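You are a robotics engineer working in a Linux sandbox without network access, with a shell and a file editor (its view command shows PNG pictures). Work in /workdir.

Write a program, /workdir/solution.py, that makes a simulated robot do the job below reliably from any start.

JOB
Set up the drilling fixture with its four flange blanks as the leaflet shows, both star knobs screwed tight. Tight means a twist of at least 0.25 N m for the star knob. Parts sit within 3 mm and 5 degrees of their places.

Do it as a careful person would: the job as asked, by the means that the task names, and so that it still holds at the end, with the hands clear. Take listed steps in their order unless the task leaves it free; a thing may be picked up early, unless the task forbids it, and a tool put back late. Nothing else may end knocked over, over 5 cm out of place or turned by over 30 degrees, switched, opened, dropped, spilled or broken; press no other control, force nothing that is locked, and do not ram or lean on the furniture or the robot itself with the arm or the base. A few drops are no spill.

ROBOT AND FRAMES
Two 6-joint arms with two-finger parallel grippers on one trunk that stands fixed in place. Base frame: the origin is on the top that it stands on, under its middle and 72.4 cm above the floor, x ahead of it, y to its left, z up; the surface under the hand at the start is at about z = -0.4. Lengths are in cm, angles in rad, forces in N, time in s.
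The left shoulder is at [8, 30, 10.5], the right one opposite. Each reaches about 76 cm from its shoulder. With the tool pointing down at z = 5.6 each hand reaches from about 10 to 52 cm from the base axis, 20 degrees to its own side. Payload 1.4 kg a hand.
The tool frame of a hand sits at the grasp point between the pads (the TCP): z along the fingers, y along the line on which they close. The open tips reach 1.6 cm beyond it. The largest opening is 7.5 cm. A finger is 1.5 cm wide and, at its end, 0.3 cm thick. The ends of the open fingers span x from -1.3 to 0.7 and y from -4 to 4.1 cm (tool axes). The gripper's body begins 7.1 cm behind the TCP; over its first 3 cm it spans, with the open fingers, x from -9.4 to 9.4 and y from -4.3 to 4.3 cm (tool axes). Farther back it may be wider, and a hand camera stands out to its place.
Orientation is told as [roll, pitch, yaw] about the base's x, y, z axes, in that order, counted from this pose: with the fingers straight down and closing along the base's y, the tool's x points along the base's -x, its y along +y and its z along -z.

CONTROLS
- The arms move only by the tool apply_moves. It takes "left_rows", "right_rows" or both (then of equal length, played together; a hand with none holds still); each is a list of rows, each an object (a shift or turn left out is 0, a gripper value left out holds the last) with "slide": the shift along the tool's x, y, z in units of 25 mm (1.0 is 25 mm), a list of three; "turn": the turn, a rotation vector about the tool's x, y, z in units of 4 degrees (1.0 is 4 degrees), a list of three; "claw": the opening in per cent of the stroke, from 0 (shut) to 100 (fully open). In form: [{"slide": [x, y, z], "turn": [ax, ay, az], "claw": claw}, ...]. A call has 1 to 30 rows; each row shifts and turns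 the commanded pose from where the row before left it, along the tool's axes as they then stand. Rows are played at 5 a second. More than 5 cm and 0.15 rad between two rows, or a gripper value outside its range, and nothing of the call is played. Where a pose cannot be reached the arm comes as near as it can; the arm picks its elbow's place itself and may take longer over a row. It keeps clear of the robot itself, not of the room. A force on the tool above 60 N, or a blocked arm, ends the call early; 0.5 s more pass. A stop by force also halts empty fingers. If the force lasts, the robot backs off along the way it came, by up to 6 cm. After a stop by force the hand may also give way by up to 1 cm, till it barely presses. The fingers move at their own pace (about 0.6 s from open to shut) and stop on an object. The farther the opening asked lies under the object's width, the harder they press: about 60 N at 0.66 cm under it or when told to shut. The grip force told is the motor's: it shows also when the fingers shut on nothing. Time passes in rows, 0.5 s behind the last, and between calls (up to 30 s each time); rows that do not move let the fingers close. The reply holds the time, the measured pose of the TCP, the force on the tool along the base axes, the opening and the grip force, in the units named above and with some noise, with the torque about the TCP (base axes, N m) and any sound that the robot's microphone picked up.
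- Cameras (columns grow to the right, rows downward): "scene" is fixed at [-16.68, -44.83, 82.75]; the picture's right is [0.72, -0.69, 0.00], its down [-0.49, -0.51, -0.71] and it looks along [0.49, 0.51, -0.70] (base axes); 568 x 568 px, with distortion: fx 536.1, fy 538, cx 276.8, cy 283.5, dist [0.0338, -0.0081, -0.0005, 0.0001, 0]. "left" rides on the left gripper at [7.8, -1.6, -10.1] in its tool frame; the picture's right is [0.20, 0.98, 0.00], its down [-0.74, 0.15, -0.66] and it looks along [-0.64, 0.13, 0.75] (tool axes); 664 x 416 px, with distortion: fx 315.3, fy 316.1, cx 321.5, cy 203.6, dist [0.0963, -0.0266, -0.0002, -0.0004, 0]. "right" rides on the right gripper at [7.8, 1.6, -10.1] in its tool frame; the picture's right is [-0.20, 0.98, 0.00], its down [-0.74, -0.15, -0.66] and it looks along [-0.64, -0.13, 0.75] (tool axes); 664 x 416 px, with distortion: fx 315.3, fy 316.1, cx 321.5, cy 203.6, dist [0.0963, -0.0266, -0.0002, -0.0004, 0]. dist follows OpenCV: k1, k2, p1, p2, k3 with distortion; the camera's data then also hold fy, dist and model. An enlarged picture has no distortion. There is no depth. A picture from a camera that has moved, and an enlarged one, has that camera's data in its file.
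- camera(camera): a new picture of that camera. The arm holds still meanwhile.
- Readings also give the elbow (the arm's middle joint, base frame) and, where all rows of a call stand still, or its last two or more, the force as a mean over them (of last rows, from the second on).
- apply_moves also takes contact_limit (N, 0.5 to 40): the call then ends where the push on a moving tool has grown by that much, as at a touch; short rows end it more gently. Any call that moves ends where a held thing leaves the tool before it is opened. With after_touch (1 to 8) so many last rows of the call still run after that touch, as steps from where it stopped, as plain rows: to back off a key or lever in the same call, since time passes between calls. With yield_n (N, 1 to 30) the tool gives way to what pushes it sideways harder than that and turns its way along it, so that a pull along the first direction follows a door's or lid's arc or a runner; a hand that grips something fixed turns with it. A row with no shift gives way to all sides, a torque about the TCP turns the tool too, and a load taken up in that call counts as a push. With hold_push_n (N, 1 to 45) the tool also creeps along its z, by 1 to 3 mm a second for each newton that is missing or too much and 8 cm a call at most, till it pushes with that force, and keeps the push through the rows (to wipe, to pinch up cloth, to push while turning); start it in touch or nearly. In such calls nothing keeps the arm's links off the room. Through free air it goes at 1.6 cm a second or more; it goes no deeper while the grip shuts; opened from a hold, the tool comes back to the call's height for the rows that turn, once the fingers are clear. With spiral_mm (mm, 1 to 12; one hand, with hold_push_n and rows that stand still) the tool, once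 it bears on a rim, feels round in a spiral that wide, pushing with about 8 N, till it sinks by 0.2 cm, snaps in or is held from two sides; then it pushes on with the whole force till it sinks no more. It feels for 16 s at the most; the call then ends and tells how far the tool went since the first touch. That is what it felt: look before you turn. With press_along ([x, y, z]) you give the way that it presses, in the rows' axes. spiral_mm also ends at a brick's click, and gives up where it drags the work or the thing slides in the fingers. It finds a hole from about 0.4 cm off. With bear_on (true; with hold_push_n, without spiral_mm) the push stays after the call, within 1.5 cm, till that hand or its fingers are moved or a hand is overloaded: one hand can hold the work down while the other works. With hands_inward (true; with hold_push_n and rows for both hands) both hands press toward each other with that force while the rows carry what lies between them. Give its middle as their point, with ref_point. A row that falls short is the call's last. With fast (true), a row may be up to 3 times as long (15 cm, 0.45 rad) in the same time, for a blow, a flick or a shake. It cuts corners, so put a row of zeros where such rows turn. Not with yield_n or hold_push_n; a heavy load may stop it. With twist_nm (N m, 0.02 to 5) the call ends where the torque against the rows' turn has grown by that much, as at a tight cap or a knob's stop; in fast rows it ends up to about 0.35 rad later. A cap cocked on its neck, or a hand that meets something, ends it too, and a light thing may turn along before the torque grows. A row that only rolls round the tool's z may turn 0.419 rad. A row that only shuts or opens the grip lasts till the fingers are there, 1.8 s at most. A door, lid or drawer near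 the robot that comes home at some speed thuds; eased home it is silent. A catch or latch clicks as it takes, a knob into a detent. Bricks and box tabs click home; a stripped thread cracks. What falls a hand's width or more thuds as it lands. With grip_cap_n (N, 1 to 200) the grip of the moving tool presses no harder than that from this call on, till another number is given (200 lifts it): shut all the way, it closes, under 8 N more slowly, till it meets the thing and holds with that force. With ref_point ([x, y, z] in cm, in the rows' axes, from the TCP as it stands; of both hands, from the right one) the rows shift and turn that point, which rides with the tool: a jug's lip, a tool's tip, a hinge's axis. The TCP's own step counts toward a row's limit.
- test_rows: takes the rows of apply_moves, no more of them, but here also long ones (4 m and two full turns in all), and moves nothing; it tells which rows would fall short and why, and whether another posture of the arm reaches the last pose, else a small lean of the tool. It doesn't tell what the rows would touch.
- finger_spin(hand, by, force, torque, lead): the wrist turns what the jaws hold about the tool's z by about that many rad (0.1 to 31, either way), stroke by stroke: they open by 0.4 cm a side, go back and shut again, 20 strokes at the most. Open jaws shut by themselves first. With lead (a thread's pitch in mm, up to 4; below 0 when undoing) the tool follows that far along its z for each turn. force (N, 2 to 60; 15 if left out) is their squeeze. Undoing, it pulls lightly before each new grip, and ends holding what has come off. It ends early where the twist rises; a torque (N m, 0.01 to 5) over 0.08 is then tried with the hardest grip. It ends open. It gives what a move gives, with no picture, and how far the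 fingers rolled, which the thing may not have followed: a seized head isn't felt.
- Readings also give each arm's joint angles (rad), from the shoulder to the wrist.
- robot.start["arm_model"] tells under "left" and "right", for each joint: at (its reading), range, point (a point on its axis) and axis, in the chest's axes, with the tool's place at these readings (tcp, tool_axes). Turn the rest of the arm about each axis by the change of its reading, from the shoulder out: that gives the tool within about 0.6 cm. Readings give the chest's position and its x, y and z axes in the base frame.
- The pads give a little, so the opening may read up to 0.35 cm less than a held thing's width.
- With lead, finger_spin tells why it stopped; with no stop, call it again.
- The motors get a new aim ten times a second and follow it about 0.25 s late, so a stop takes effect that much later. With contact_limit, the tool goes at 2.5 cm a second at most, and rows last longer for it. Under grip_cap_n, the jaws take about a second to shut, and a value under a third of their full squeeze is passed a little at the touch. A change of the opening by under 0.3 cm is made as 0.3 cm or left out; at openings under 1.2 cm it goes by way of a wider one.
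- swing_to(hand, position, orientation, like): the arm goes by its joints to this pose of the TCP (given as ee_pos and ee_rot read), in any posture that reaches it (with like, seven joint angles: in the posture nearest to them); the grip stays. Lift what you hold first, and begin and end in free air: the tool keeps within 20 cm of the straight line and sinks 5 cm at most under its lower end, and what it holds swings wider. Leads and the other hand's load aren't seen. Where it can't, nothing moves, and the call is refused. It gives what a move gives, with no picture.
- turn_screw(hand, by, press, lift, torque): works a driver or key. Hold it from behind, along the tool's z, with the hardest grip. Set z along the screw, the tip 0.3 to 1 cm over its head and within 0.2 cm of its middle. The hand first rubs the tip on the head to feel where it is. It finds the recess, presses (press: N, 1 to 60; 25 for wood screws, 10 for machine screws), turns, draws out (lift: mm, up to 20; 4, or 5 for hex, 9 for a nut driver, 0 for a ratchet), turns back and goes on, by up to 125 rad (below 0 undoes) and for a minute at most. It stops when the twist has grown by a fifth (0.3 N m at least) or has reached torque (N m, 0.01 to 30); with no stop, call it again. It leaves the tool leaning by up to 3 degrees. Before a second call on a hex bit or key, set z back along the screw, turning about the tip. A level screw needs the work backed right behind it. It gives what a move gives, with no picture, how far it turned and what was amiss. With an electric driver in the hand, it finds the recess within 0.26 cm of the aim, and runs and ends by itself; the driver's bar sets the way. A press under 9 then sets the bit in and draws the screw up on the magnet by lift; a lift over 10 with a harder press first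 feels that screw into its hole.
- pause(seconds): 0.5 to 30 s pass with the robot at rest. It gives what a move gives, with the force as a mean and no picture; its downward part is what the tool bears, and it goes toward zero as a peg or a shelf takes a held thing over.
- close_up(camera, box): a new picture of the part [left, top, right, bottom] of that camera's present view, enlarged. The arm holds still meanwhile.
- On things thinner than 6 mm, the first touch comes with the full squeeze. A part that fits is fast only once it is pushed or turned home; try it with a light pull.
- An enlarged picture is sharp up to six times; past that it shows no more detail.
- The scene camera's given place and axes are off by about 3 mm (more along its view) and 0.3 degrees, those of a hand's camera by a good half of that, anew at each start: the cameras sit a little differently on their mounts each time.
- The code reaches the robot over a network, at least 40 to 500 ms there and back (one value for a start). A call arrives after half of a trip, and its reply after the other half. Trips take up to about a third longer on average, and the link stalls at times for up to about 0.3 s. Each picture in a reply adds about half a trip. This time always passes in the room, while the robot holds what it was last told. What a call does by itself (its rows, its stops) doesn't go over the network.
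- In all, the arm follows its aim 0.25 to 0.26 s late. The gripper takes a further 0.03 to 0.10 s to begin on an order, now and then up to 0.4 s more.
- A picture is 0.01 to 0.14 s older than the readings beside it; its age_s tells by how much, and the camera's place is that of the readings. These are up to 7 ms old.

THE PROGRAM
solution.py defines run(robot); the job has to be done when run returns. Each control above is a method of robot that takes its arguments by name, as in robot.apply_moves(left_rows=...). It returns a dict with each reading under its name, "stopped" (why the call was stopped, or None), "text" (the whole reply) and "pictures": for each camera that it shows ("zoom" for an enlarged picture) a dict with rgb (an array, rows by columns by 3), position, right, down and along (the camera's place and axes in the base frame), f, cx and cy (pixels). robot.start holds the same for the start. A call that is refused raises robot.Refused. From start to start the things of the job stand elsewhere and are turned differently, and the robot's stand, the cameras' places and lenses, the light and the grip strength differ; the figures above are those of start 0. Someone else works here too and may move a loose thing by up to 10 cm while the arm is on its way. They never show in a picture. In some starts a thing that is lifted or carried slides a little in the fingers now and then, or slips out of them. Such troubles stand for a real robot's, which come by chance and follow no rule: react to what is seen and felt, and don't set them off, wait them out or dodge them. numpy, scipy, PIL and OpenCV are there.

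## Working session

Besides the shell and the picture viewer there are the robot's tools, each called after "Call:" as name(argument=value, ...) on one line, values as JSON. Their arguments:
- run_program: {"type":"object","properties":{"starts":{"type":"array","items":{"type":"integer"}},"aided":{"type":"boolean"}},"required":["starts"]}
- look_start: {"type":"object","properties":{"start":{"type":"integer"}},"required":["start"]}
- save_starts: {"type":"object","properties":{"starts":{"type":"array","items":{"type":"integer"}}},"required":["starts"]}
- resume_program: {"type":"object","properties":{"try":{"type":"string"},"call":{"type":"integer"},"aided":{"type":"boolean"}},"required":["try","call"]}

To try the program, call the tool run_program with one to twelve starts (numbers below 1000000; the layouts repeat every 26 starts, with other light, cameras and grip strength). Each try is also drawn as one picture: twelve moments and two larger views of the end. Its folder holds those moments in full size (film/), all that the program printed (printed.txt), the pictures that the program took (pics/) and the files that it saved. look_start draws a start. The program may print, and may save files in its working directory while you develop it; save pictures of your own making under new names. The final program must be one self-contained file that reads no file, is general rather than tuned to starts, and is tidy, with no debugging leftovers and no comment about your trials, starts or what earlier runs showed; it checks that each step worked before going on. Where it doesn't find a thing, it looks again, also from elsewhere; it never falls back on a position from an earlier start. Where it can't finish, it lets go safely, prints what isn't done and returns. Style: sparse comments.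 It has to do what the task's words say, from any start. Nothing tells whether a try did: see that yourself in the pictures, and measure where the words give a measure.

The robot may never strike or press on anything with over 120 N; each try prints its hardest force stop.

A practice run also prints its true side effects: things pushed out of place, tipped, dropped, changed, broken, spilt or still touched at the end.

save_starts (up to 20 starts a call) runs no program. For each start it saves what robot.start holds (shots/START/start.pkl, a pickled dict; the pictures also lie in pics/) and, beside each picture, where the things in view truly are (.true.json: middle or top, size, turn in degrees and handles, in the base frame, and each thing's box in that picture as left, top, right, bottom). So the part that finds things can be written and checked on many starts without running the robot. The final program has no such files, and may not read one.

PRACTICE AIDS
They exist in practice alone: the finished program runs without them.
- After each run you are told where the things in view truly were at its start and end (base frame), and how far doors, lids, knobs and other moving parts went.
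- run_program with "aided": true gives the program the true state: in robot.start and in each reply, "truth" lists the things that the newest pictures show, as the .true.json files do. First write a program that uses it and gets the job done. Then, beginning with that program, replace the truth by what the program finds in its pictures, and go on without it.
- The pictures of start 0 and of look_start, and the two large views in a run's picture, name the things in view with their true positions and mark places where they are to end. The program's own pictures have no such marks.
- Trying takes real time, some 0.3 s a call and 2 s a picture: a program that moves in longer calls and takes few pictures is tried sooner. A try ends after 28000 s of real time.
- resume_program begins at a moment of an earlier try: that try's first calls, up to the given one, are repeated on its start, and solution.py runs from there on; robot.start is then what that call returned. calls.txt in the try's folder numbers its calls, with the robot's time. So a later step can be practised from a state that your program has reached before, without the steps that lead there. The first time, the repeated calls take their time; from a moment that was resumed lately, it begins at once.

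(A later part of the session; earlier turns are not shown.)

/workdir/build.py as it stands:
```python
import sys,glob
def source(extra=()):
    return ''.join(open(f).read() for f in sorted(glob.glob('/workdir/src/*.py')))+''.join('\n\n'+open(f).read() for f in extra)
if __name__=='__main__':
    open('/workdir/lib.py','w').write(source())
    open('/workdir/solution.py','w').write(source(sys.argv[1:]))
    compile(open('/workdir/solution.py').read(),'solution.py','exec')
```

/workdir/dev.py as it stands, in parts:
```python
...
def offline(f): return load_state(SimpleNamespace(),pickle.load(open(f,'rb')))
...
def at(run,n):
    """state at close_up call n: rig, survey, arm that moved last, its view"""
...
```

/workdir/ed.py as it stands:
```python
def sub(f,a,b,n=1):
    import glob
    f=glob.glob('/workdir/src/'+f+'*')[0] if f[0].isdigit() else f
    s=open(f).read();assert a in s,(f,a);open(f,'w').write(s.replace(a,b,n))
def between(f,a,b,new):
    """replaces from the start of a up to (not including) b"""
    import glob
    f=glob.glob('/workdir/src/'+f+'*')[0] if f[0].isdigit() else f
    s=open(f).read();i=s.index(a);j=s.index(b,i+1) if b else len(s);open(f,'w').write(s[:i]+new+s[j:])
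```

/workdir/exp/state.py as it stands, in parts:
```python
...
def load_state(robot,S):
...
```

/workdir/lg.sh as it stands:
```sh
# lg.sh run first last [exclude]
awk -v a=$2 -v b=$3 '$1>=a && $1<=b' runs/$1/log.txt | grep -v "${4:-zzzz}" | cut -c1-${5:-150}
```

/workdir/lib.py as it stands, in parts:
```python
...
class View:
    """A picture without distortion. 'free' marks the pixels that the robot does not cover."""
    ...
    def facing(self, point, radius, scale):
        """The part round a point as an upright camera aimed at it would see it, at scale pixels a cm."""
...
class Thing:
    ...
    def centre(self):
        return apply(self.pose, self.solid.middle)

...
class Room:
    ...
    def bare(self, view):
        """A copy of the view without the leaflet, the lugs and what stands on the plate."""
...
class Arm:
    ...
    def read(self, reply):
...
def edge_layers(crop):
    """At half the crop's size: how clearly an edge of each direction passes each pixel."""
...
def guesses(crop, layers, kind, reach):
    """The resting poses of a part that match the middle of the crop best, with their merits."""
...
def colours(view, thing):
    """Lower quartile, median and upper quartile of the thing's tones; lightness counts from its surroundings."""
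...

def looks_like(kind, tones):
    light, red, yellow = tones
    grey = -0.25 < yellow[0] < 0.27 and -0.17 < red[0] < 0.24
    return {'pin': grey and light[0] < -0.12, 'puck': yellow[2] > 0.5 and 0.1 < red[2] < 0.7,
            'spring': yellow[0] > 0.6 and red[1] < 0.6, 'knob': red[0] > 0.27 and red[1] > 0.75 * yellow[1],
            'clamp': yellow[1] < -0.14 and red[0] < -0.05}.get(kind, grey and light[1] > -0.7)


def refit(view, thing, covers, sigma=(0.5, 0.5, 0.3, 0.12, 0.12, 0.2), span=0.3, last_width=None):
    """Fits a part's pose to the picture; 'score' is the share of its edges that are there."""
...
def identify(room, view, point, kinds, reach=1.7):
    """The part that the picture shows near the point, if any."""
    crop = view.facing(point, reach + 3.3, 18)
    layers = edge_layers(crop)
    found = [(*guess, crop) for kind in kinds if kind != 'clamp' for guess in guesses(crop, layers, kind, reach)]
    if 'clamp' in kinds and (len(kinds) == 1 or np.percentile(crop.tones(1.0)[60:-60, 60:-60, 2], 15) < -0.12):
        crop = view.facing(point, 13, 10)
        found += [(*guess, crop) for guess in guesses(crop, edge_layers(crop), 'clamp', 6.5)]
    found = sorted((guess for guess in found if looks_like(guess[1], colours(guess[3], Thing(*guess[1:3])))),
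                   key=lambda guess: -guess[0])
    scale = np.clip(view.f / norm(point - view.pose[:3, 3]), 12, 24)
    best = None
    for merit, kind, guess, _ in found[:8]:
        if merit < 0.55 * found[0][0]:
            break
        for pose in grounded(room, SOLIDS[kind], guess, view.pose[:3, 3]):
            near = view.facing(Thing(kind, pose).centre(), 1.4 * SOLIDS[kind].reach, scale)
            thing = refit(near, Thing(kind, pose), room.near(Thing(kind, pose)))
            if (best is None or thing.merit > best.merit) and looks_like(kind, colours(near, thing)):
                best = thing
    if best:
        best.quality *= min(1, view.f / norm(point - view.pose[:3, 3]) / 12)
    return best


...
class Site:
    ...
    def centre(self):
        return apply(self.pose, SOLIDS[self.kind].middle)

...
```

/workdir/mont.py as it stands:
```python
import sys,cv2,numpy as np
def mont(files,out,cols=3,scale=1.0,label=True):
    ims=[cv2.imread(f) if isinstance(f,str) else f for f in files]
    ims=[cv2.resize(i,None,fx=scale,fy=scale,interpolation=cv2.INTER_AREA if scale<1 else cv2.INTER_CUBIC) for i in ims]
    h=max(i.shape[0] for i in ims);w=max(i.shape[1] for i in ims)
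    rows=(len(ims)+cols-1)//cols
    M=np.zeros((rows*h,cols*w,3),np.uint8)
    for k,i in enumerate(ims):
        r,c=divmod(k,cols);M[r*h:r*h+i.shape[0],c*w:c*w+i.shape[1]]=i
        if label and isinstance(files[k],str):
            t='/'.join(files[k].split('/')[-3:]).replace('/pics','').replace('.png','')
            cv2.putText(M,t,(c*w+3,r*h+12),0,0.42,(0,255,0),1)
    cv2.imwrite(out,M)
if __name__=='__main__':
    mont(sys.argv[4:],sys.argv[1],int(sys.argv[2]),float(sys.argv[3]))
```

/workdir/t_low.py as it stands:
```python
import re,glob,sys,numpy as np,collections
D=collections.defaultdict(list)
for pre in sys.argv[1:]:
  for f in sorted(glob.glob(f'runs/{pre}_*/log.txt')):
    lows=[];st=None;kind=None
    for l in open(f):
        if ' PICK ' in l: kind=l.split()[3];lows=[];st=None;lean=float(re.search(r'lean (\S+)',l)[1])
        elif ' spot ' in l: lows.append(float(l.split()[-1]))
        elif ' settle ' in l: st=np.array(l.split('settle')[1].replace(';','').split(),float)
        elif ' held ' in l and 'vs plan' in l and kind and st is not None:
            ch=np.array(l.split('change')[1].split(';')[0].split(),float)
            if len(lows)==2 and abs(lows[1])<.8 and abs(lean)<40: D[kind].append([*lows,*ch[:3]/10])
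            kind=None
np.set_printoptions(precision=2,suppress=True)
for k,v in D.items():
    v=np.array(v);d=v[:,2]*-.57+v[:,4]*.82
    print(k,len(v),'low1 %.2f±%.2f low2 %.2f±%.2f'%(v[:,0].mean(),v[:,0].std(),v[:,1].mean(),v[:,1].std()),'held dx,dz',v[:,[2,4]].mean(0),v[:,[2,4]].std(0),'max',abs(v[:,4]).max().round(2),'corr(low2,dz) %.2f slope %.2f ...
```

```bash
cd /workdir && cat > tr.sh <<'E'
# tr.sh run [lines before]: the log before each trouble
grep -v "travel\|    plate\| STOP " runs/$1/log.txt | awk -v n=${2:-6} '/ PICK /{p=$0;k=0;next} /PRINT Trying/{print p; for(i=(k>n?k-n:0);i<k;i++)print b[i]; print $0; k=0; next} {b[k++]=$0}' | sed 's/PRINT Trying again/!!/; s/stopped in row//' | cut -c1-${3:-115}
E
chmod +x tr.sh; for s in 3 11 22; do echo == $s; ./tr.sh 027_start$s 4; done
```

```text
== 3
117 229s PICK pin right 5.9 13.7 1.4; lean 7 w 3.1 price 1.9 -> -7. 4.5 0.4;
128 245s TEXT right hand out of reach, approached as far as the arm can: row 1 (row 1: the arm would meet the robot
129 246s TEXT right hand out of reach, approached as far as the arm can: row 1 (row 1: the arm would meet the robot
130 246s TEXT right hand out of reach, approached as far as the arm can: row 1 (row 1: the arm would meet the robot
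131 247s TEXT right hand out of reach, approached as far as the arm can: row 1 (row 1: the arm would meet the robot
132 249s !!: the right hand does not get there
132 249s PICK pin right 5.9 14.2 1.9; lean 7 w 3.1 price 2.2 -> -7. 4.5 0.4;
135 255s   spot pin 0.80 1.00 moved 0.37 -0.63 -0.31; tilt 51 low 0.52
135 255s !!: the pin lies otherwise than planned for
135 255s PICK pin left 6.3 13.6 1.6; lean 75 w 3.1 price 16.7 -> -11.9 -15.1 -0.2;
138 278s   spot pin 0.66 1.00 moved -0.51 -0.8 -0.31; tilt 50 low 0.19
140 281s   spot pin 0.77 1.00 moved -0.07 -0.05 -0.04; tilt 50 low 0.14
141 283s   settle 1.1 0.9 -0.1 -0.1 0.3 -0.1;
144 286s   held 0.78 0.62 change -0. 0. -0.7 0.1 -0. -0.5; vs plan -1.3 0. -0.4; open 3.1
145 290s !!: the left arm fell short ( 8 (left hand): the held thing left the tool; the commanded pose is now the m
212 391s PICK pin right 14.1 -1.8 1.4; lean -7 w 3.1 price 2.7 -> 7. -4.5 0.4;
215 403s   spot pin 0.82 1.00 moved 0.09 1.08 0.05; tilt 52 low 0.37
215 403s !!: the pin lies otherwise than planned for
398 662s PICK flange right 27.6 -46.9 0.7; lean 7 w 3.2 price 0.1 -> 7. 4.5 2.1;
400 674s   spot flange 0.64 1.00 moved -0.19 -0.4 0.06; tilt 2 low 0.10
402 676s   spot flange 0.68 1.00 moved 0.02 0. -0.03; tilt 1 low 0.08
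404 679s   settle -0.7 0.1 0.5 0.2 0.2 -0.1;
406 683s !!: the right hand was held up ( 7 (right hand): the held thing left the tool; the commanded pose is now t
410 688s PICK flange right 42.8 -54.6 1. ; lean 7 w 3.2 price 0.1 -> 7. -4.5 2.1;
413 698s   spot flange 0.03 1.00 moved 0. -0.13 -0.09; tilt 3 low 0.17
413 698s !!: the flange is not where it was
683 1035s PICK knob right 18.8 9.7 0.7; lean 7 w 3.9 price 0.1 -> 7. 0. 7.3;
686 1050s   spot knob 0.73 1.00 moved 1.27 0.48 0.45; tilt 2 low 0.32
686 1050s !!: the knob lies otherwise than planned for
== 11
124 240s PICK pin right 22.1 19.6 1.2; lean 22 w 3.1 price 2.2 -> 7. -4.5 0.5;
127 246s   spot pin 0.04 0.99 moved 0.22 -0.28 -0.16; tilt 3 low -0.32
127 246s !!: the pin is not where it was
280 437s PICK spring left 10.6 -16. 0.9; lean 30 w 1.8 price 1.9 -> -7. 0. 1.5;
283 446s   spot spring 0.58 1.00 moved -0.21 -0.14 0.3 ; tilt 10 low 0.26
285 448s   spot spring 0.60 1.00 moved 0.09 0.05 0.08; tilt 11 low 0.33
288 453s   settle 0.3 -0.3 1.2 -0.1 -0.3 0.2;
291 456s   held 0.59 0.63 change -1.5 0. -0.5 -0.2 -3.4 0.4; vs plan -1.9 0. -1.9; open 1.76
291 456s !!: the spring cannot be set down as it is held
297 467s PICK spring right 39.7 -44.5 0.4; lean 75 w 1.8 price 73.4 -> -13.9 -21.8 -0.8;
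301 480s   spot spring 0.31 0.84 moved 0.17 -0.27 0.1 ; tilt 85 low -0.07
301 480s !!: the spring is not where it was
486 711s PICK clamp right 60.1 -55.3 0.3; lean 7 w 2.6 price 41.4 -> -41.7 -13.1 -0.8;
488 716s   spot clamp 0.81 0.87 moved 0.19 -0.19 0.18; tilt 1 low 0.17
490 718s   spot clamp 0.79 0.96 moved 0.05 0.12 -0.01; tilt 0 low 0.15
493 723s   settle -0.2 0.3 0.2 -0.2 -0. 0.2;
496 728s !!: the fingers missed the clamp
496 728s PICK clamp right 60.3 -55.4 0.5; lean -0 w 2.6 price 40.2 -> -15.1 -20.8 -0.8;
498 735s   spot clamp 0.87 0.93 moved 0.5 -0.53 0.07; tilt 1 low 0.23
500 737s   spot clamp 0.49 1.00 moved 0.06 -0.05 -0.32; tilt 12 low -0.26
511 754s !!: the right hand does not get there
602 869s PICK washer right 23.3 -35.5 -0.2; lean -15 w 2.5 price 9.6 -> -7. 0. 4.9;
604 876s   spot washer 0.71 1.00 moved -0.01 -0.27 0.07; tilt 2 low -0.06
606 878s   spot washer 0.69 1.00 moved -0.06 0.06 -0.1 ; tilt 4 low -0.18
617 894s !!: the right hand does not get there
== 22
113 268s PICK pin right 23.7 -21.5 1.3; lean 7 w 3.1 price 2.3 -> 7. -4.5 0.5;
116 275s   spot pin 0.11 1.00 moved 0.15 -0.17 0.11; tilt 1 low 0.07
116 275s !!: the pin is not where it was
177 379s PICK ball left 35.4 21.2 2.3; lean 38 w 2.2 price 3.4 -> 0. -4.5 1.2;
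181 392s   spot ball 0.17 1.00 moved 0.1 -0.12 0.06; tilt 16 low 0.26
181 392s !!: the ball is not where it was
188 405s PICK ball right 34.8 20.8 2.1; lean 30 w 2.2 price 2.9 -> 0. -4.5 1.2;
193 424s   spot ball 0.21 1.00 moved 0.38 0.16 0.03; tilt 5 low -0.31
193 424s !!: the ball is not where it was
290 593s PICK spring left 3.9 16.6 1.1; lean 30 w 1.8 price 3.4 -> -7. 0. 1.5;
295 608s   spot spring 0.03 1.00 moved 0.07 0.18 0.08; tilt 3 low 0.15
295 608s !!: the spring is not where it was
295 608s PICK spring right 4.7 13.1 1.1; lean 22 w 1.8 price 0.9 -> -7. 0. 1.5;
300 628s   spot spring 0.60 1.00 moved 0.39 1.14 0.57; tilt 5 low 0.58
300 628s !!: the spring lies otherwise than planned for
```

```bash
cd /workdir && python mont.py /tmp/a.png 6 1.1 runs/027_start22/ov/{0116,0181,0193,0295}_spot.jpg runs/027_start11/ov/{0127,0283,0301,0488,0490,0498,0500,0606}_spot.jpg; ./lg.sh 027_start22 193 230 "travel\|plate" 120 | head; ./lg.sh 027_start11 496 530 "plate" 120;  ./lg.sh 027_start11 602 625 "plate" 120
```

```text
193 424s   spot ball 0.21 1.00 moved 0.38 0.16 0.03; tilt 5 low -0.31
193 424s PRINT Trying again: the ball is not where it was
200 438s PICK ball left 35.6 21.3 2.3; lean 38 w 2.2 price 3.7 -> 0. -4.5 1.2;
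204 454s   spot ball 0.76 1.00 moved -0.79 -0.53 -0.53; tilt 0 low -0.32
206 457s   spot ball 0.84 1.00 moved -0.02 -0.01 -0.03; tilt 0 low -0.35
207 460s   settle -0.4 0.9 -0.3 -0.1 0.1 0.1;
210 464s   held 0.61 0.69 change -0.7 0. 0.3 0. 0.4 -0. ; vs plan -0.2 0. 0.9; open 2.06
212 470s   held 0.66 0.69 change 0.2 -0.1 -0.3 0.1 -0.2 -0.1; vs plan -0.1 -0.1 0.6; open 2.06
216 473s   held 0.72 0.70 change 0.2 -0. -0.2 0. 0.2 -0.1; vs plan 0.1 -0.1 0.4; open 2.06
223 483s   lowered 1.32 0.6 -0.9 7.4 -1.4 -0.8 0. ; F [-2.6, 4.8, -0.5]
496 728s PRINT Trying again: the fingers missed the clamp
496 728s PICK clamp right 60.3 -55.4 0.5; lean -0 w 2.6 price 40.2 -> -15.1 -20.8 -0.8;
497 735s   travel right lag -5. 9. -5. -3. -8. -15.;
498 735s   spot clamp 0.87 0.93 moved 0.5 -0.53 0.07; tilt 1 low 0.23
500 737s   spot clamp 0.49 1.00 moved 0.06 -0.05 -0.32; tilt 12 low -0.26
511 754s PRINT Trying again: the right hand does not get there
511 754s PICK clamp right 60.9 -56. 0.3; lean 30 w 2.6 price 46.0 -> -17. -16.4 -0.8;
512 762s   travel right lag 9. -6. 49. -62. 25. 6.;
513 762s   spot clamp 0.77 1.00 moved -0.17 0.73 0.49; tilt 0 low 0.41
515 765s   spot clamp 0.80 1.00 moved 0.03 -0.15 -0.03; tilt 0 low 0.37
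524 778s   settle 1.4 -0.9 -0.9 -1.2 -0.6 2.1;
527 781s   held 0.69 0.79 change -1.5 -2.8 -2.8 -0.7 0.4 2.1; vs plan -1.8 -2.8 -3. ; open 2.88
528 789s   travel right lag 13. -18. -3. -8. -56. -11.;
529 789s   held 0.70 0.79 change -0.2 -0.1 0.2 0.1 -0.2 0. ; vs plan -2. -2.9 -2.9; open 2.88
602 869s   DONE washer 0.63 0.88 -0.6 -0.3 1.5 -1.2 -1.2 -0. ;
602 869s PICK washer right 23.3 -35.5 -0.2; lean -15 w 2.5 price 9.6 -> -7. 0. 4.9;
603 876s   travel right lag -3. -10. 18. -2. 12. -15.;
604 876s   spot washer 0.71 1.00 moved -0.01 -0.27 0.07; tilt 2 low -0.06
606 878s   spot washer 0.69 1.00 moved -0.06 0.06 -0.1 ; tilt 4 low -0.18
617 894s PRINT Trying again: the right hand does not get there
617 894s PICK washer right 23.2 -35.7 -0.2; lean 15 w 2.5 price 9.4 -> -7. 0. 4.9;
618 901s   travel right lag -3. 5. 23. -16. 20. 17.;
619 901s   spot washer 0.66 1.00 moved 0.3 0.29 0.24; tilt 1 low 0.10
621 903s   spot washer 0.68 1.00 moved -0.08 -0.03 -0.01; tilt 1 low 0.09
```

View /tmp/a.png

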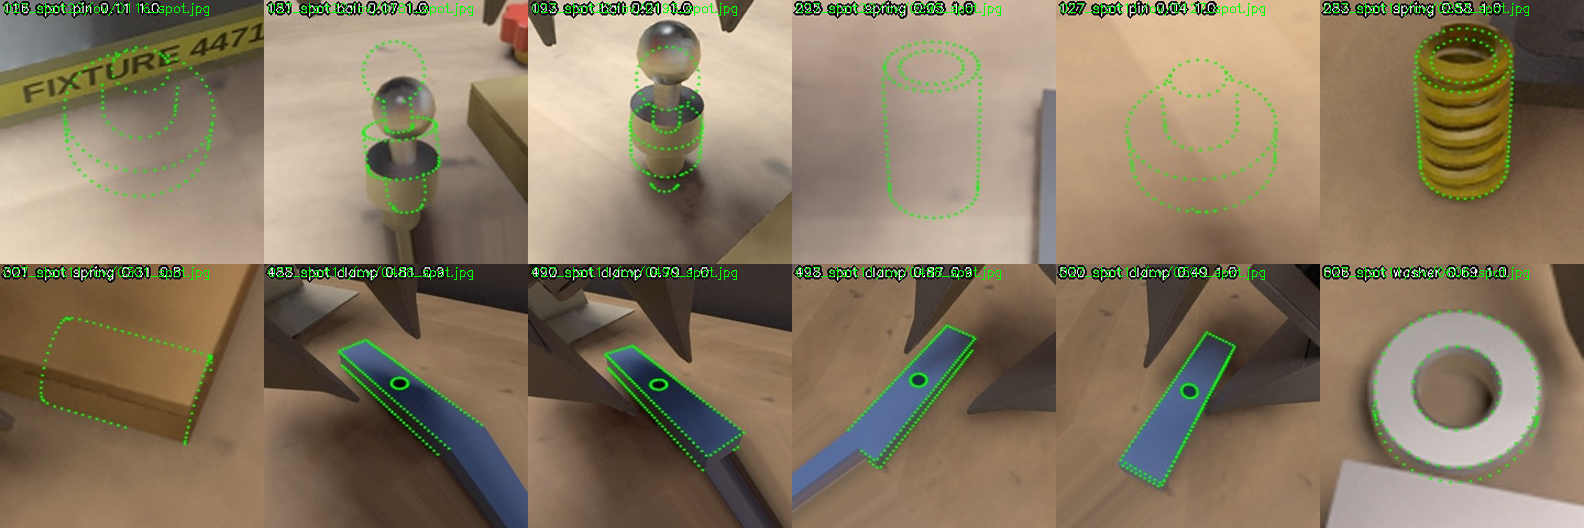

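```bash
cd /workdir && cat dev.py | sed -n '/^def at/,$p'; cat t_why.py; ls runs/027_start13/s*.pkl | tr '\n' ' '; cat > t_b.py <<'E'
from dev import *
for n in (181,193):
    rig,sv,arm,view=at('027_start22',n)
    t=[t for t in rig.room.loose if t.kind=='ball'][0];view=rig.room.bare(view)
    crop=view.facing(t.centre(),5.5,18)
    for m,k,g in guesses(crop,edge_layers(crop),'ball',2.2):
        c=colours(crop,Thing(k,g));print(n,round(m,2),g[2,2].round(2),c.round(2).ravel(),looks_like(k,c))
E
python t_b.py
```

```text
def at(run,n):
    """state at close_up call n: rig, survey, arm that moved last, its view"""
    ks=sorted(int(os.path.basename(f)[1:-4]) for f in glob.glob(f'/workdir/runs/{run}/s[0-9]*.pkl'));k=max([x for x in ks if x<n] or ks[:1])
    S=pickle.load(open(f'/workdir/runs/{run}/s{k}.pkl','rb'));S['start']=pickle.load(open(f'/workdir/runs/{run}/survey.pkl','rb'))['start'];rig,s=load_state(SimpleNamespace(),S)
    for m in pickle.load(open(f'/workdir/runs/{run}/moves.pkl','rb')):
        if m['n']<n: a=rig.arms[m['arm']=='right'];a.heading=np.clip(a.heading+(m['q1']-m['q0'])/.006,-1,1);a.q=m['q1'];a.opening=m.get('open',4.5);a.bias=0*a.bias
    f=pic(run,n)
    if not f: return rig,s,a,None
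    v=loadview(f);v.pose=a.pose()@a.calibration.mount
    return rig,s,a,a.masked(v)
from dev import *
import lib
rig,s=offline(sys.argv[1]);room=rig.room;kind=sys.argv[2]
im=np.full((640,700,3),255,np.uint8);P=lambda p:np.round(np.c_[350-4.4*p[:,1],560-4.4*p[:,0]]).astype(np.int32)
for t in room.things():
    cv2.polylines(im,[cv2.convexHull(P(apply(t.pose,t.solid.hull)))],1,(0,0,255) if t.kind==kind else (0,0,0))
    cv2.putText(im,t.kind[:2],tuple(P(t.centre()[None])[0]+[8,0]),0,.4,(200,0,0))
for a in rig.arms: cv2.circle(im,tuple(P(a.true.base[None])[0]),15,(0,128,0))
cv2.imwrite('/tmp/a.png',np.hstack([im,cv2.resize(rig.robot.start['pictures']['scene']['rgb'][...,::-1],(640,640))]))
for t in room.loose:
    if t.kind==kind:
        site=site_of(room,t);print(t.centre(),t.pose[:3,2],t.weight)
        for aw in(0,1):
            for a in rig.arms:
                H,W,pr=holds(kind,aw);p,T=price_site(a,site,H,W);k=(p+pr).argmin()
                tools=(site.poses()[None]@inverse(H)[:,None]).reshape(-1,4,4);ok=(a.solve(tools)[1]>.02)&(tools[:,2,2]<-.2)
                print(aw,a.name,'price %.1f+%.1f'%(p[k],pr[k]),'z',T[k,:3,2].round(2),'y',T[k,:3,1].round(2),'reachable',ok.sum(),ok.any() and (abs(tools[ok,2,1]).min().round(2),tools[ok,2,2].min().round(2)))
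runs/027_start13/s108.pkl runs/027_start13/s134.pkl runs/027_start13/s166.pkl runs/027_start13/s172.pkl runs/027_start13/s187.pkl runs/027_start13/s199.pkl runs/027_start13/s202.pkl runs/027_start13/s211.pkl runs/027_start13/s216.pkl runs/027_start13/s218.pkl runs/027_start13/s227.pkl runs/027_start13/s229.pkl runs/027_start13/s234.pkl runs/027_start13/s49.pkl runs/027_start13/s73.pkl runs/027_start13/state.pkl runs/027_start13/survey.pkl 181 2.17 1.0 [-1.12 -0.84 -0.48  0.08  0.14  0.16  0.07  0.3   0.45] False
181 0.63 -0.1 [-1.06 -0.48 -0.01  0.1   0.13  0.16  0.11  0.23  0.33] True
181 0.62 -0.1 [-1.17 -0.93 -0.59  0.11  0.15  0.15  0.13  0.33  0.45] False
193 2.27 1.0 [-1.16 -0.92 -0.59  0.05  0.16  0.18  0.06  0.36  0.5 ] False
193 0.84 -0.1 [-1.4  -1.07 -0.83  0.12  0.17  0.2   0.18  0.26  0.48] False
193 0.72 -0.1 [-1.2  -0.94 -0.54  0.1   0.15  0.18  0.11  0.35  0.5 ] False
```

```bash
cd /workdir && cat > t_col.py <<'E'
from dev import *
import collections
D=collections.defaultdict(list)
for pre in sys.argv[1:]:
  for f in sorted(glob.glob(f'runs/{pre}_*/fits.pkl')):
    for r in pickle.load(open(f,'rb')):
        if r['tag']!='spot': continue
        v=View(cv2.imdecode(r['png'],1),r['f'],r['c'],r['vpose'],cv2.imdecode(r['free'],0));t=Thing(r['kind'],r['pose'])
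        g=refit(v,t,[],span=.05)
        if g.score>.5:
            c=colours(v,t);D[t.kind].append(c.ravel())
            if not looks_like(t.kind,c): print(f.split('/')[1],r['n'],t.kind,'%.2f'%g.score,c.round(2).ravel())
for k,v in D.items():
    v=np.array(v);print(k,len(v),'\n min',v.min(0).round(2),'\n max',v.max(0).round(2))
E
python t_col.py 026 027 | cut -c1-110
```

```text
026_start9 247 puck 0.86 [ 0.52  0.58  0.6  -0.    0.    0.03  0.43  0.5   0.59]
027_start12 133 pin 0.63 [-1.13 -1.09 -0.95  0.17  0.19  0.21  0.32  0.37  0.42]
027_start12 186 pin 0.76 [-1.01 -0.95 -0.9   0.28  0.34  0.38  0.19  0.21  0.24]
027_start12 188 pin 0.76 [-0.81 -0.75 -0.72  0.26  0.3   0.33  0.16  0.18  0.22]
027_start13 222 ball 0.78 [-0.93 -0.73 -0.48  0.06  0.15  0.26  0.04  0.15  0.39]
027_start22 422 flange 0.72 [-1.03 -0.74 -0.23  0.    0.03  0.08  0.    0.04  0.15]
pin 168 
 min [-2.14 -1.91 -1.58 -0.07 -0.03  0.07 -0.12 -0.06  0.01] 
 max [-0.79 -0.18  0.15  0.28  0.34  0.44  0.32  0.43  0.56]
ball 37 
 min [-0.94 -0.73 -0.48 -0.03  0.04  0.15 -0.03  0.05  0.31] 
 max [-0.19  0.01  0.53  0.16  0.26  0.33  0.22  0.42  0.5 ]
puck 26 
 min [-1.78 -1.45 -0.63 -0.    0.    0.03  0.43  0.49  0.59] 
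 max [0.52 0.58 0.6  0.43 0.49 0.54 1.08 1.4  1.72]
spring 50 
 min [-1.58 -1.25 -1.01  0.16  0.19  0.23  0.73  0.87  0.97] 
 max [-0.38 -0.08  0.09  0.45  0.5   0.56  1.37  1.69  1.97]
flange 85 
 min [-1.03 -0.74 -0.23 -0.05 -0.03  0.02 -0.09 -0.07 -0.01] 
 max [0.37 0.78 0.85 0.1  0.14 0.23 0.14 0.21 0.33]
clamp 55 
 min [-1.47 -1.01 -0.71 -0.57 -0.54 -0.45 -0.8  -0.76 -0.68] 
 max [-0.36 -0.09 -0.01 -0.08 -0.05  0.13 -0.35 -0.25  0.04]
washer 44 
 min [-0.79 -0.62 -0.48 -0.08 -0.07  0.01 -0.07 -0.07  0.01] 
 max [0.11 0.32 0.48 0.22 0.26 0.34 0.2  0.24 0.56]
knob 53 
 min [-1.72 -1.54 -1.32  0.47  0.75  0.86  0.32  0.36  0.44] 
 max [-0.43 -0.34 -0.23  1.34  1.5   1.64  1.15  1.33  1.49]
```

```bash
cd /workdir && python - <<'E'
from ed import *
sub('70',"""    found = sorted((guess for guess in found if looks_like(guess[1], colours(guess[3], Thing(*guess[1:3])))),
                   key=lambda guess: -guess[0])
""","""    found = [guess for guess in found if guess[0] > 1.7 or looks_like(guess[3], Thing(*guess[1:3]))]
    found.sort(key=lambda guess: -guess[0])
""")
sub('70',"and looks_like(kind, colours(near, thing)):","and (thing.score > 0.68 or looks_like(near, thing)):")
sub('70',"""def looks_like(kind, tones):
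    light, red, yellow = tones
""","""def looks_like(view, thing):
    light, red, yellow = colours(view, thing)
""")
sub('70',"""red[0] < -0.05}.get(kind, grey and light[1] > -0.7)""","""red[0] < -0.05, 'washer': grey and light[1] > -0.75,
            'ball': grey and light[1] > -1, 'flange': grey and light[1] > -0.9}[thing.kind]""")
E
python build.py; python t_why.py runs/027_start13/s166.pkl ball; ./lg.sh 027_start13 166 236 "travel\|plate" 110 | grep PICK
```

```text
166 264s PICK ball left 71.7 21.3 1.5; lean 150 w 1.2 price 79.1 -> 19.9 -13.2 -0.6;
172 285s PICK ball left 71.8 21.4 1.6; lean 128 w 1.2 price 90.7 -> -2.8 -22.2 -0.6;
187 307s PICK ball left 72. 21.4 1.5; lean 150 w 1.2 price 120.1 -> 21.9 -9.8 -0.6;
199 329s PICK ball left 71.8 21.1 1.5; lean 142 w 1.2 price 117.8 -> 17.3 -6. -0.6;
202 335s PICK ball left 74.2 23.9 2. ; lean 67 w 2.2 price 71.5 -> -4.8 -20.1 -0.6;
211 357s PICK ball left 73.9 24. 1.5; lean 60 w 1.2 price 100.9 -> -7.4 -12.1 -0.6;
216 366s PICK ball left 74.4 22.6 2.3; lean -38 w 1.8 price 40.0 -> -12. -15.7 0.9;
218 384s PICK ball left 74.3 23.2 1.6; lean -38 w 1.2 price 117.9 -> 21.9 -7.2 -0.6;
227 399s PICK ball left 74.1 22.9 2.1; lean 52 w 2.2 price 76.3 -> -10. -16. 0.9;
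229 414s PICK ball left 74. 22.1 1.7; lean -38 w 1.2 price 108.5 -> -12.2 -13.5 -0.6;
234 430s PICK ball left 74.2 21.9 1.7; lean 52 w 1.8 price 54.0 -> 21.1 -8.8 0.9;Traceback (most recent call last):
  File "/workdir/t_why.py", line 3, in <module>
    rig,s=offline(sys.argv[1]);room=rig.room;kind=sys.argv[2]
          ~~~~~~~^^^^^^^^^^^^^
  File "/workdir/dev.py", line 36, in offline
    def offline(f): return load_state(SimpleNamespace(),pickle.load(open(f,'rb')))
                           ~~~~~~~~~~^^^^^^^^^^^^^^^^^^^^^^^^^^^^^^^^^^^^^^^^^^^^^
  File "<string>", line 9, in load_state
  File "/workdir/lib.py", line 1138, in __init__
    self.scene = blank_view(robot.start['pictures']['scene'])
                            ~~~~~~~~~~~^^^^^^^^^^^^
TypeError: 'NoneType' object is not subscriptable
```

View /tmp/a.png

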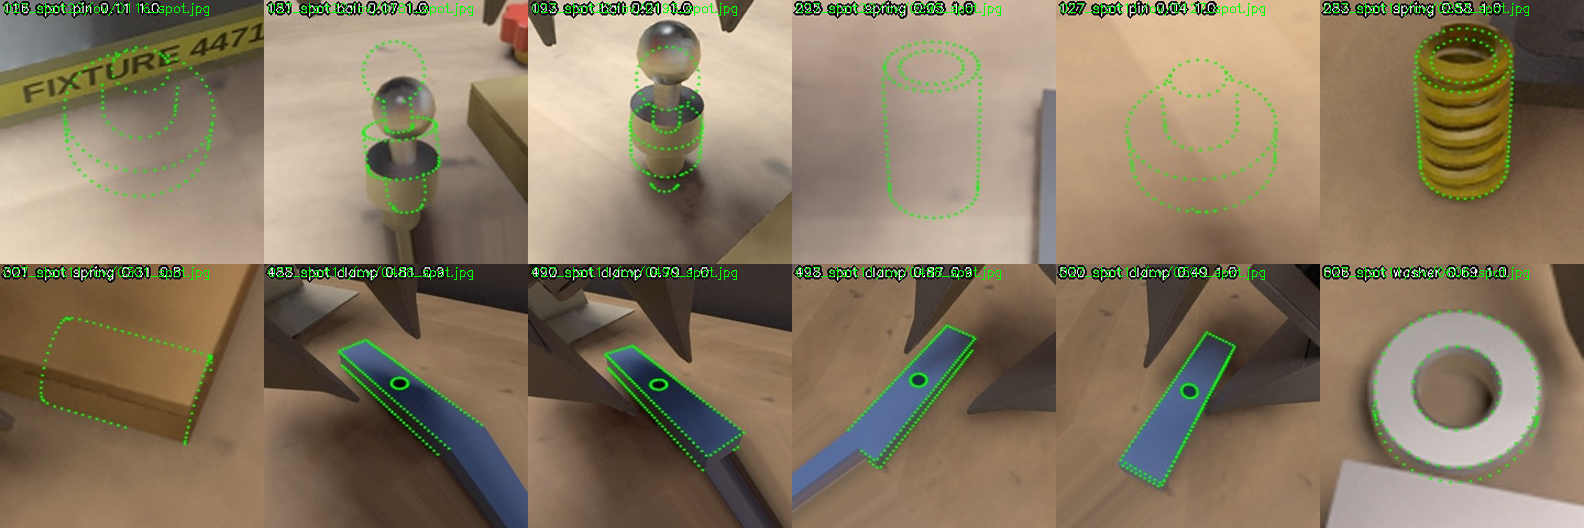

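```bash
cd /workdir && python - <<'E'
s=open('dev.py').read()
s=s.replace("def offline(f): return load_state(SimpleNamespace(),pickle.load(open(f,'rb')))","""def offline(f):
    S=pickle.load(open(f,'rb'))
    if S.get('start') is None: S['start']=pickle.load(open(os.path.dirname(f)+'/survey.pkl','rb'))['start']
    return load_state(SimpleNamespace(),S)""")
open('dev.py','w').write(s)
E
python t_why.py runs/027_start13/s166.pkl ball; python - <<'E'
import json,glob
import numpy as np
for s in range(26):
    f=glob.glob(f'/workdir/shots/{s}/pics/*scene*.true.json')
    if not f: continue
    T=json.load(open(f[0]));T=T if isinstance(T,list) else T.get('things',T)
    out=[]
    for t in T:
        p=t.get('middle') or t.get('top');r=min(np.hypot(p[0]-6,p[1]-30),np.hypot(p[0]-6,p[1]+30))
        if (r>54 or r<13) and 'leaf' not in t['name'] and 'bench' not in t['name'] and 'table' not in t['name']: out.append('%s %.0f'%(t['name'][:12],r))
    if out: print(s,out)
E
```

```text
[71.658 21.331  1.464] [ 0.906 -0.409 -0.109] 0.27119906553605877
0 left price 38.4+11.2 z [ 0.73  0.06 -0.69] y [0.41 0.77 0.5 ] reachable 107 (np.float64(0.0), np.float64(-0.69))
0 right price 10000.0+0.0 z [-0.91  0.41 -0.02] y [0.41 0.91 0.  ] reachable 0 False
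1 left price 11.2+17.1 z [ 0.68 -0.   -0.73] y [0.52 0.71 0.48] reachable 1299 (np.float64(0.0), np.float64(-0.82))
1 right price 10000.0+0.0 z [-0.91  0.41 -0.02] y [0.41 0.91 0.  ] reachable 0 FalseTraceback (most recent call last):
  File "<stdin>", line 9, in <module>
TypeError: 'NoneType' object is not subscriptable
```

View /tmp/a.png

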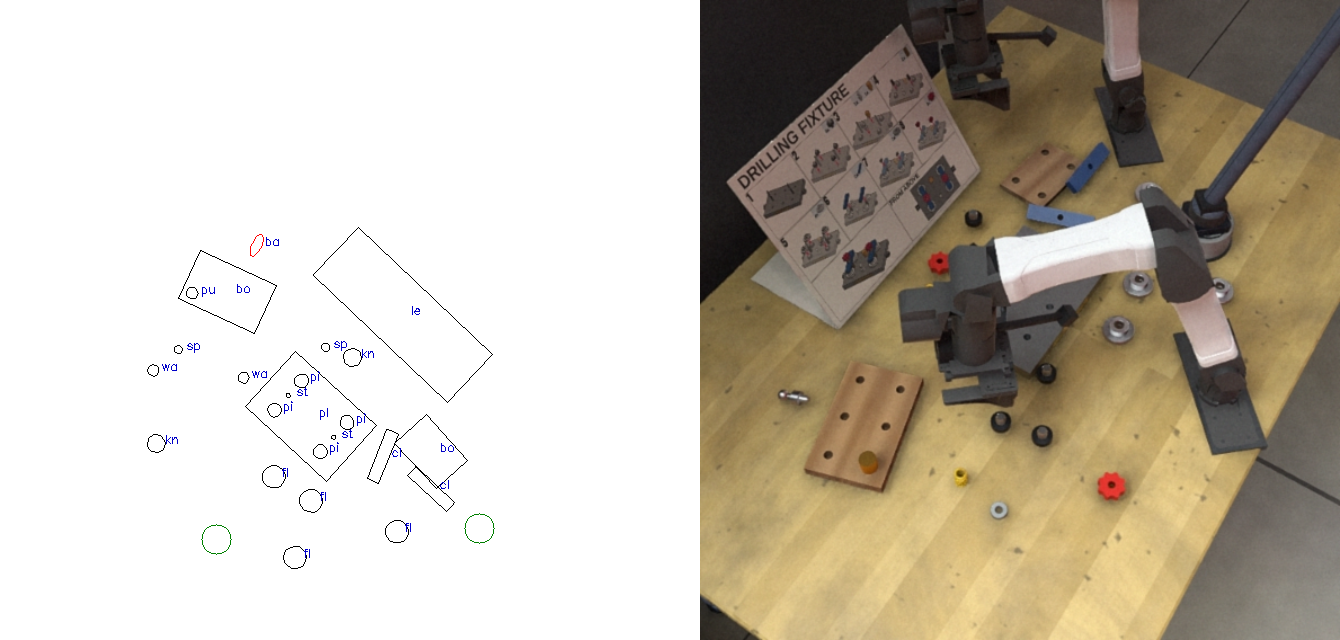

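```bash
cd /workdir && for s in 12 6; do echo == $s; ./tr.sh 027_start$s 7 125; done; ./lg.sh 027_start12 100 420 "zzz" 100 | grep "PICK\|PRINT"
```

```text
== 12
129 301s PICK pin right 4.7 -8.8 1.6; lean 30 w 3.1 price 2.9 -> 7. -4.5 0.5;
131 309s   spot pin 0.73 0.61 moved -0.21 0.87 0.36; tilt 2 low 0.35
133 312s   spot pin 0.62 0.40 moved -0.03 -0.02 -0.01; tilt 2 low 0.34
134 314s   settle -0.3 -1.2 0. -0.1 0.1 0.2;
137 317s !!: the pin does not show between the fingers
320 626s PICK spring left 11.1 -16.7 1.3; lean 22 w 1.8 price 0.8 -> -7. 0. 1.5;
353 672s   held 0.44 0.61 change 0.1 -0.2 -0.3 0.8 -0.4 -1.1; vs plan 0.4 -0. -2.7; open 1.76
358 678s   lowered 1.14 -0.3 0.4 -1.1 -0.3 0.2 -0. ; F [-2.1, 3.0, 0.4]
359 681s   lowered 1.01 -0.8 0.7 -0.8 -0.3 0.2 0. ; F [-3.9, 4.4, 2.2]
363 684s   held 0.47 0.60 change -0.3 -0. 0.4 0.2 0.3 -0.3; vs plan 0.2 -0. -2.3; open 1.76
366 688s   lowered 1.09 -0.6 0.1 -0.8 -0.1 0. 0. ; F [-1.0, 1.0, 1.1]
367 690s   lowered 0.98 -0.3 -0.5 8.4 -1.1 -0.8 -0. ; F [-1.9, 2.8, -0.7]
371 699s   held 0.51 0.60 change -1.9 -1.1 2.7 1.4 -2.9 -1.8; vs plan -2.1 0.1 0.6; open 1.76
372 702s !!: the spring does not go home
734 1170s PICK knob left 57.1 26.5 0.9; lean 22 w 3.9 price 0.6 -> -7. 0. 7.3;
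749 1198s   held 0.70 0.88 change -0. -0. -0.1 0.1 -0.1 -0. ; vs plan -1.1 0.3 0.1; open 3.98
753 1200s   held 0.67 0.88 change -0. -0. -0.2 -0. -0.3 0.1; vs plan -1.1 0.3 -0.1; open 3.98
760 1208s   lowered 1.00 0. -0.2 -0. -0.5 -0.3 0. ; F [-0.4, 0.8, 0.9]
761 1211s   lowered 0.90 0.2 -0.1 4.8 -0.9 -0.7 -0. ; F [-0.9, 0.6, 0.6]
764 1212s   held 0.64 0.89 change -0.3 0.2 0.3 -0.5 -0.5 0. ; vs plan -1.5 0.5 0.3; open 3.99
764 1212s   SEATED knob -0.5 0.4 -1. 0.5 0.4 0. ; F [5.8, -4.5, 2.8]
768 1216s   DONE knob 0.84 1.00 0.3 -3. 1.8 -0.1 0.1 -33.7;
769 1216s !!: the knob does not sit right
== 6
571 999s PICK knob right 17.5 21.1 -0.1; lean 30 w 3.9 price 1.0 -> 7. 0. 7.3;
573 1006s   spot knob 0.70 0.99 moved -0.48 0.56 1.09; tilt 2 low 0.98
573 1006s !!: the knob lies otherwise than planned for
573 1006s PICK knob right 50.9 12.2 -0.1; lean 38 w 3.9 price 1.9 -> 7. 0. 7.3;
615 1070s   held 0.42 0.84 change 0.6 0.2 -0.6 11.1 6.4 10.7; vs plan -0. 0.5 -8.7; open 3.98
622 1083s   lowered 1.41 0.3 -0.3 -2.1 0.4 1. -0. ; F [-4.9, -0.7, 4.0]
623 1086s   lowered 1.11 -1.6 -0.4 -1.5 0.4 1.2 0. ; F [-6.4, 0.2, 4.3]
627 1090s   held 0.39 0.83 change 2.4 -0.1 -4.1 -11.1 -0.5 -9.8; vs plan 1.9 1.5 -12.3; open 3.98
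638 1109s   lowered 1.33 -1.8 -0.5 -2.4 -0.4 1.1 0. ; F [-4.9, -0.1, 3.3]
639 1112s   lowered 1.14 -3. -1.1 6.1 -0.3 -0.1 0. ; F [-1.3, -1.2, 0.5]
642 1114s   held 0.50 0.87 change -0.8 0.2 3. -0.5 7.5 0.4; vs plan 0.9 0.4 -8.9; open 3.98
643 1118s !!: the knob does not go home
680 1184s PICK knob right 17. 21.7 0.9; lean 22 w 3.9 price 4.7 -> 7. 0. 7.3;
759 1393s   settle -0.7 -0.4 -1. 0.4 2. -0.4;
759 1393s REACH right lean 7 stroke 180 price 4.5 gap 0.35
761 1401s   swing 3.14 twist 0.09 3.98 [3.9, 1.5, 2.9] off -1.5 -0.6 0.4 -0.6 -1.5 -0.4;
765 1418s   swing 3.14 twist 0.08 3.94 [6.0, 1.1, 3.5] off -3.8 -0.7 3.1 -0.6 -2.5 0.1;
769 1434s   swing 3.14 twist 0.09 3.94 [6.3, 1.9, 2.4] off -2.9 -1.1 3.6 -0.6 -2.5 -0. ;
773 1451s   swing 3.14 twist 0.09 3.94 [4.7, 1.7, 0.3] off -4.9 -0.7 4.7 -0.1 -3.1 0.2;
777 1468s   swing 3.14 twist 0.40 3.93 [7.2, -0.1, 1.8] off -7.7 -0.7 5.8 -0.4 -3.8 -1.2;
781 1481s !!: the hand was held up at the knob ( 6 (right hand): the held thing left the tool; the commanded pose is now the 
129 301s PICK pin right 4.7 -8.8 1.6; lean 30 w 3.1 price 2.9 -> 7. -4.5 0.5;
137 317s PRINT Trying again: the pin does not show between the fingers
143 328s PICK pin right 13.9 -2.5 2. ; lean 7 w 3.1 price 1.8 -> -7. 4.5 0.5;
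168 358s PICK flange right 49.6 -10.7 1. ; lean 15 w 3.2 price 70.2 -> -9.8 -22.7 -0.6;
184 402s PICK pin right 47.4 -3.5 1.4; lean 142 w 3.1 price 89.9 -> 21.4 -3.3 -0.1;
199 441s PICK pin right 33.3 -34. 1.3; lean 105 w 3.1 price 23.0 -> -12.7 -14.5 -0.2;
214 476s PICK pin left 20.1 -0.8 1.7; lean 38 w 3.1 price 3.9 -> 7. -4.5 0.5;
241 516s PICK ball right 14.1 5.4 2.3; lean 7 w 2.2 price 1.6 -> 0. -4.5 1.2;
267 560s PICK puck right 28.4 6.8 1.7; lean 7 w 2.6 price 0.3 -> -0. 4.5 0.5;
291 589s PICK spring right 52.1 -1.5 1.3; lean 22 w 1.8 price 1.1 -> 7. 0. 1.5;
320 626s PICK spring left 11.1 -16.7 1.3; lean 22 w 1.8 price 0.8 -> -7. 0. 1.5;
372 702s PRINT Trying again: the spring does not go home
378 712s PICK spring right 27.9 6.8 1.5; lean 15 w 1.8 price 0.4 -> -7. 0. 1.5;
409 758s PICK flange right 12.1 -4. 1.2; lean 7 w 3.2 price 0.0 -> -7. 4.5 2.1;
```

```bash
cd /workdir && ./lg.sh 027_start12 320 378 "travel\|plate" 125 | cut -d' ' -f1,3- ; ./lg.sh 027_start6 573 615 "travel\|plate" 125| cut -d' ' -f1,3-; python mont.py /tmp/a.png 7 0.95 runs/027_start12/ov/{0131,0133}_spot.jpg $(ls runs/027_start12/ov/03[2-7]*_held.jpg | sed -n '1p;3p;5p;7p;8p') $(ls runs/027_start6/ov/0{5[789],6[0-4]}*_held.jpg | sed -n '1,9p'|tail -7)
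```

```text
320   DONE spring 0.76 0.89 0.1 0. 2.9 0.2 -1.7 -0. ;
320 PICK spring left 11.1 -16.7 1.3; lean 22 w 1.8 price 0.8 -> -7. 0. 1.5;
324   spot spring 0.63 1.00 moved 0.11 -0.06 0.35; tilt 2 low 0.31
326   spot spring 0.63 1.00 moved 0.02 -0.12 -0.14; tilt 2 low 0.17
330   settle 0.2 -1.4 -0.3 -1.2 0.5 0.1;
333   held 0.63 0.62 change -0.8 0.3 -1.3 -0.9 1. 1. ; vs plan -1.1 0.3 -1.4; open 1.76
335   held 0.60 0.62 change 0.9 -0.1 -1. -0.1 0.3 0.1; vs plan -0.2 0.2 -2.4; open 1.76
339   held 0.51 0.62 change 0.5 -0.1 -0.1 0.6 3.4 -0.7; vs plan 0.3 0.1 -2.4; open 1.76
348   lowered 1.16 -0.6 0.2 -1.2 0.5 -0.1 -0. ; F [-3.6, 3.6, 1.6]
349   lowered 1.02 -0.7 0.3 -1. 0.5 -0.1 -0. ; F [-3.8, 3.5, 1.3]
353   held 0.44 0.61 change 0.1 -0.2 -0.3 0.8 -0.4 -1.1; vs plan 0.4 -0. -2.7; open 1.76
358   lowered 1.14 -0.3 0.4 -1.1 -0.3 0.2 -0. ; F [-2.1, 3.0, 0.4]
359   lowered 1.01 -0.8 0.7 -0.8 -0.3 0.2 0. ; F [-3.9, 4.4, 2.2]
363   held 0.47 0.60 change -0.3 -0. 0.4 0.2 0.3 -0.3; vs plan 0.2 -0. -2.3; open 1.76
366   lowered 1.09 -0.6 0.1 -0.8 -0.1 0. 0. ; F [-1.0, 1.0, 1.1]
367   lowered 0.98 -0.3 -0.5 8.4 -1.1 -0.8 -0. ; F [-1.9, 2.8, -0.7]
371   held 0.51 0.60 change -1.9 -1.1 2.7 1.4 -2.9 -1.8; vs plan -2.1 0.1 0.6; open 1.76
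372 PRINT Trying again: the spring does not go home
378   spot spring 0.67 1.00 moved -0.42 0.27 -0.19; tilt 2 low 0.21
378 PICK spring right 27.9 6.8 1.5; lean 15 w 1.8 price 0.4 -> -7. 0. 1.5;
573   spot knob 0.70 0.99 moved -0.48 0.56 1.09; tilt 2 low 0.98
573 PRINT Trying again: the knob lies otherwise than planned for
573 PICK knob right 50.9 12.2 -0.1; lean 38 w 3.9 price 1.9 -> 7. 0. 7.3;
575   spot knob 0.71 0.76 moved -0.13 0.18 0.52; tilt 1 low 0.44
577   spot knob 0.70 0.64 moved -0.09 0.15 0.2 ; tilt 1 low 0.63
580   settle 0.8 0.2 0.6 -1. -0.1 0.1;
583   held 0.57 0.90 change 1.1 0. 0.1 -0.6 -1.3 0.6; vs plan -4.7 0. -3. ; open 3.98
585   held 0.45 0.87 change 1.5 0.2 -2.2 0.5 1.9 0.6; vs plan -3.2 0.2 -5.3; open 3.98
589   held 0.49 0.86 change -0.1 -0.1 0.1 0. 0. 0.1; vs plan -3.3 0.2 -5.1; open 3.98
600   lowered 1.17 -0.7 -0.2 -0.9 -0.6 -1. -0. ; F [-5.0, 0.4, 3.1]
601   lowered 0.99 -2.7 -0.6 0. -0.6 -1.1 0. ; F [-4.8, -0.8, 4.0]
605   held 0.42 0.85 change 2.6 0.1 -3. 1.2 6.6 1.6; vs plan -0.6 0.3 -8.2; open 3.98
610   lowered 0.91 -0.3 0.5 -1.9 -0.4 0.1 0. ; F [-4.8, -0.8, 3.9]
611   lowered 1.09 -2.5 0.4 -1.1 -0.4 0.2 0. ; F [-5.4, -0.2, 4.7]
615   held 0.42 0.84 change 0.6 0.2 -0.6 11.1 6.4 10.7; vs plan -0. 0.5 -8.7; open 3.98
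```

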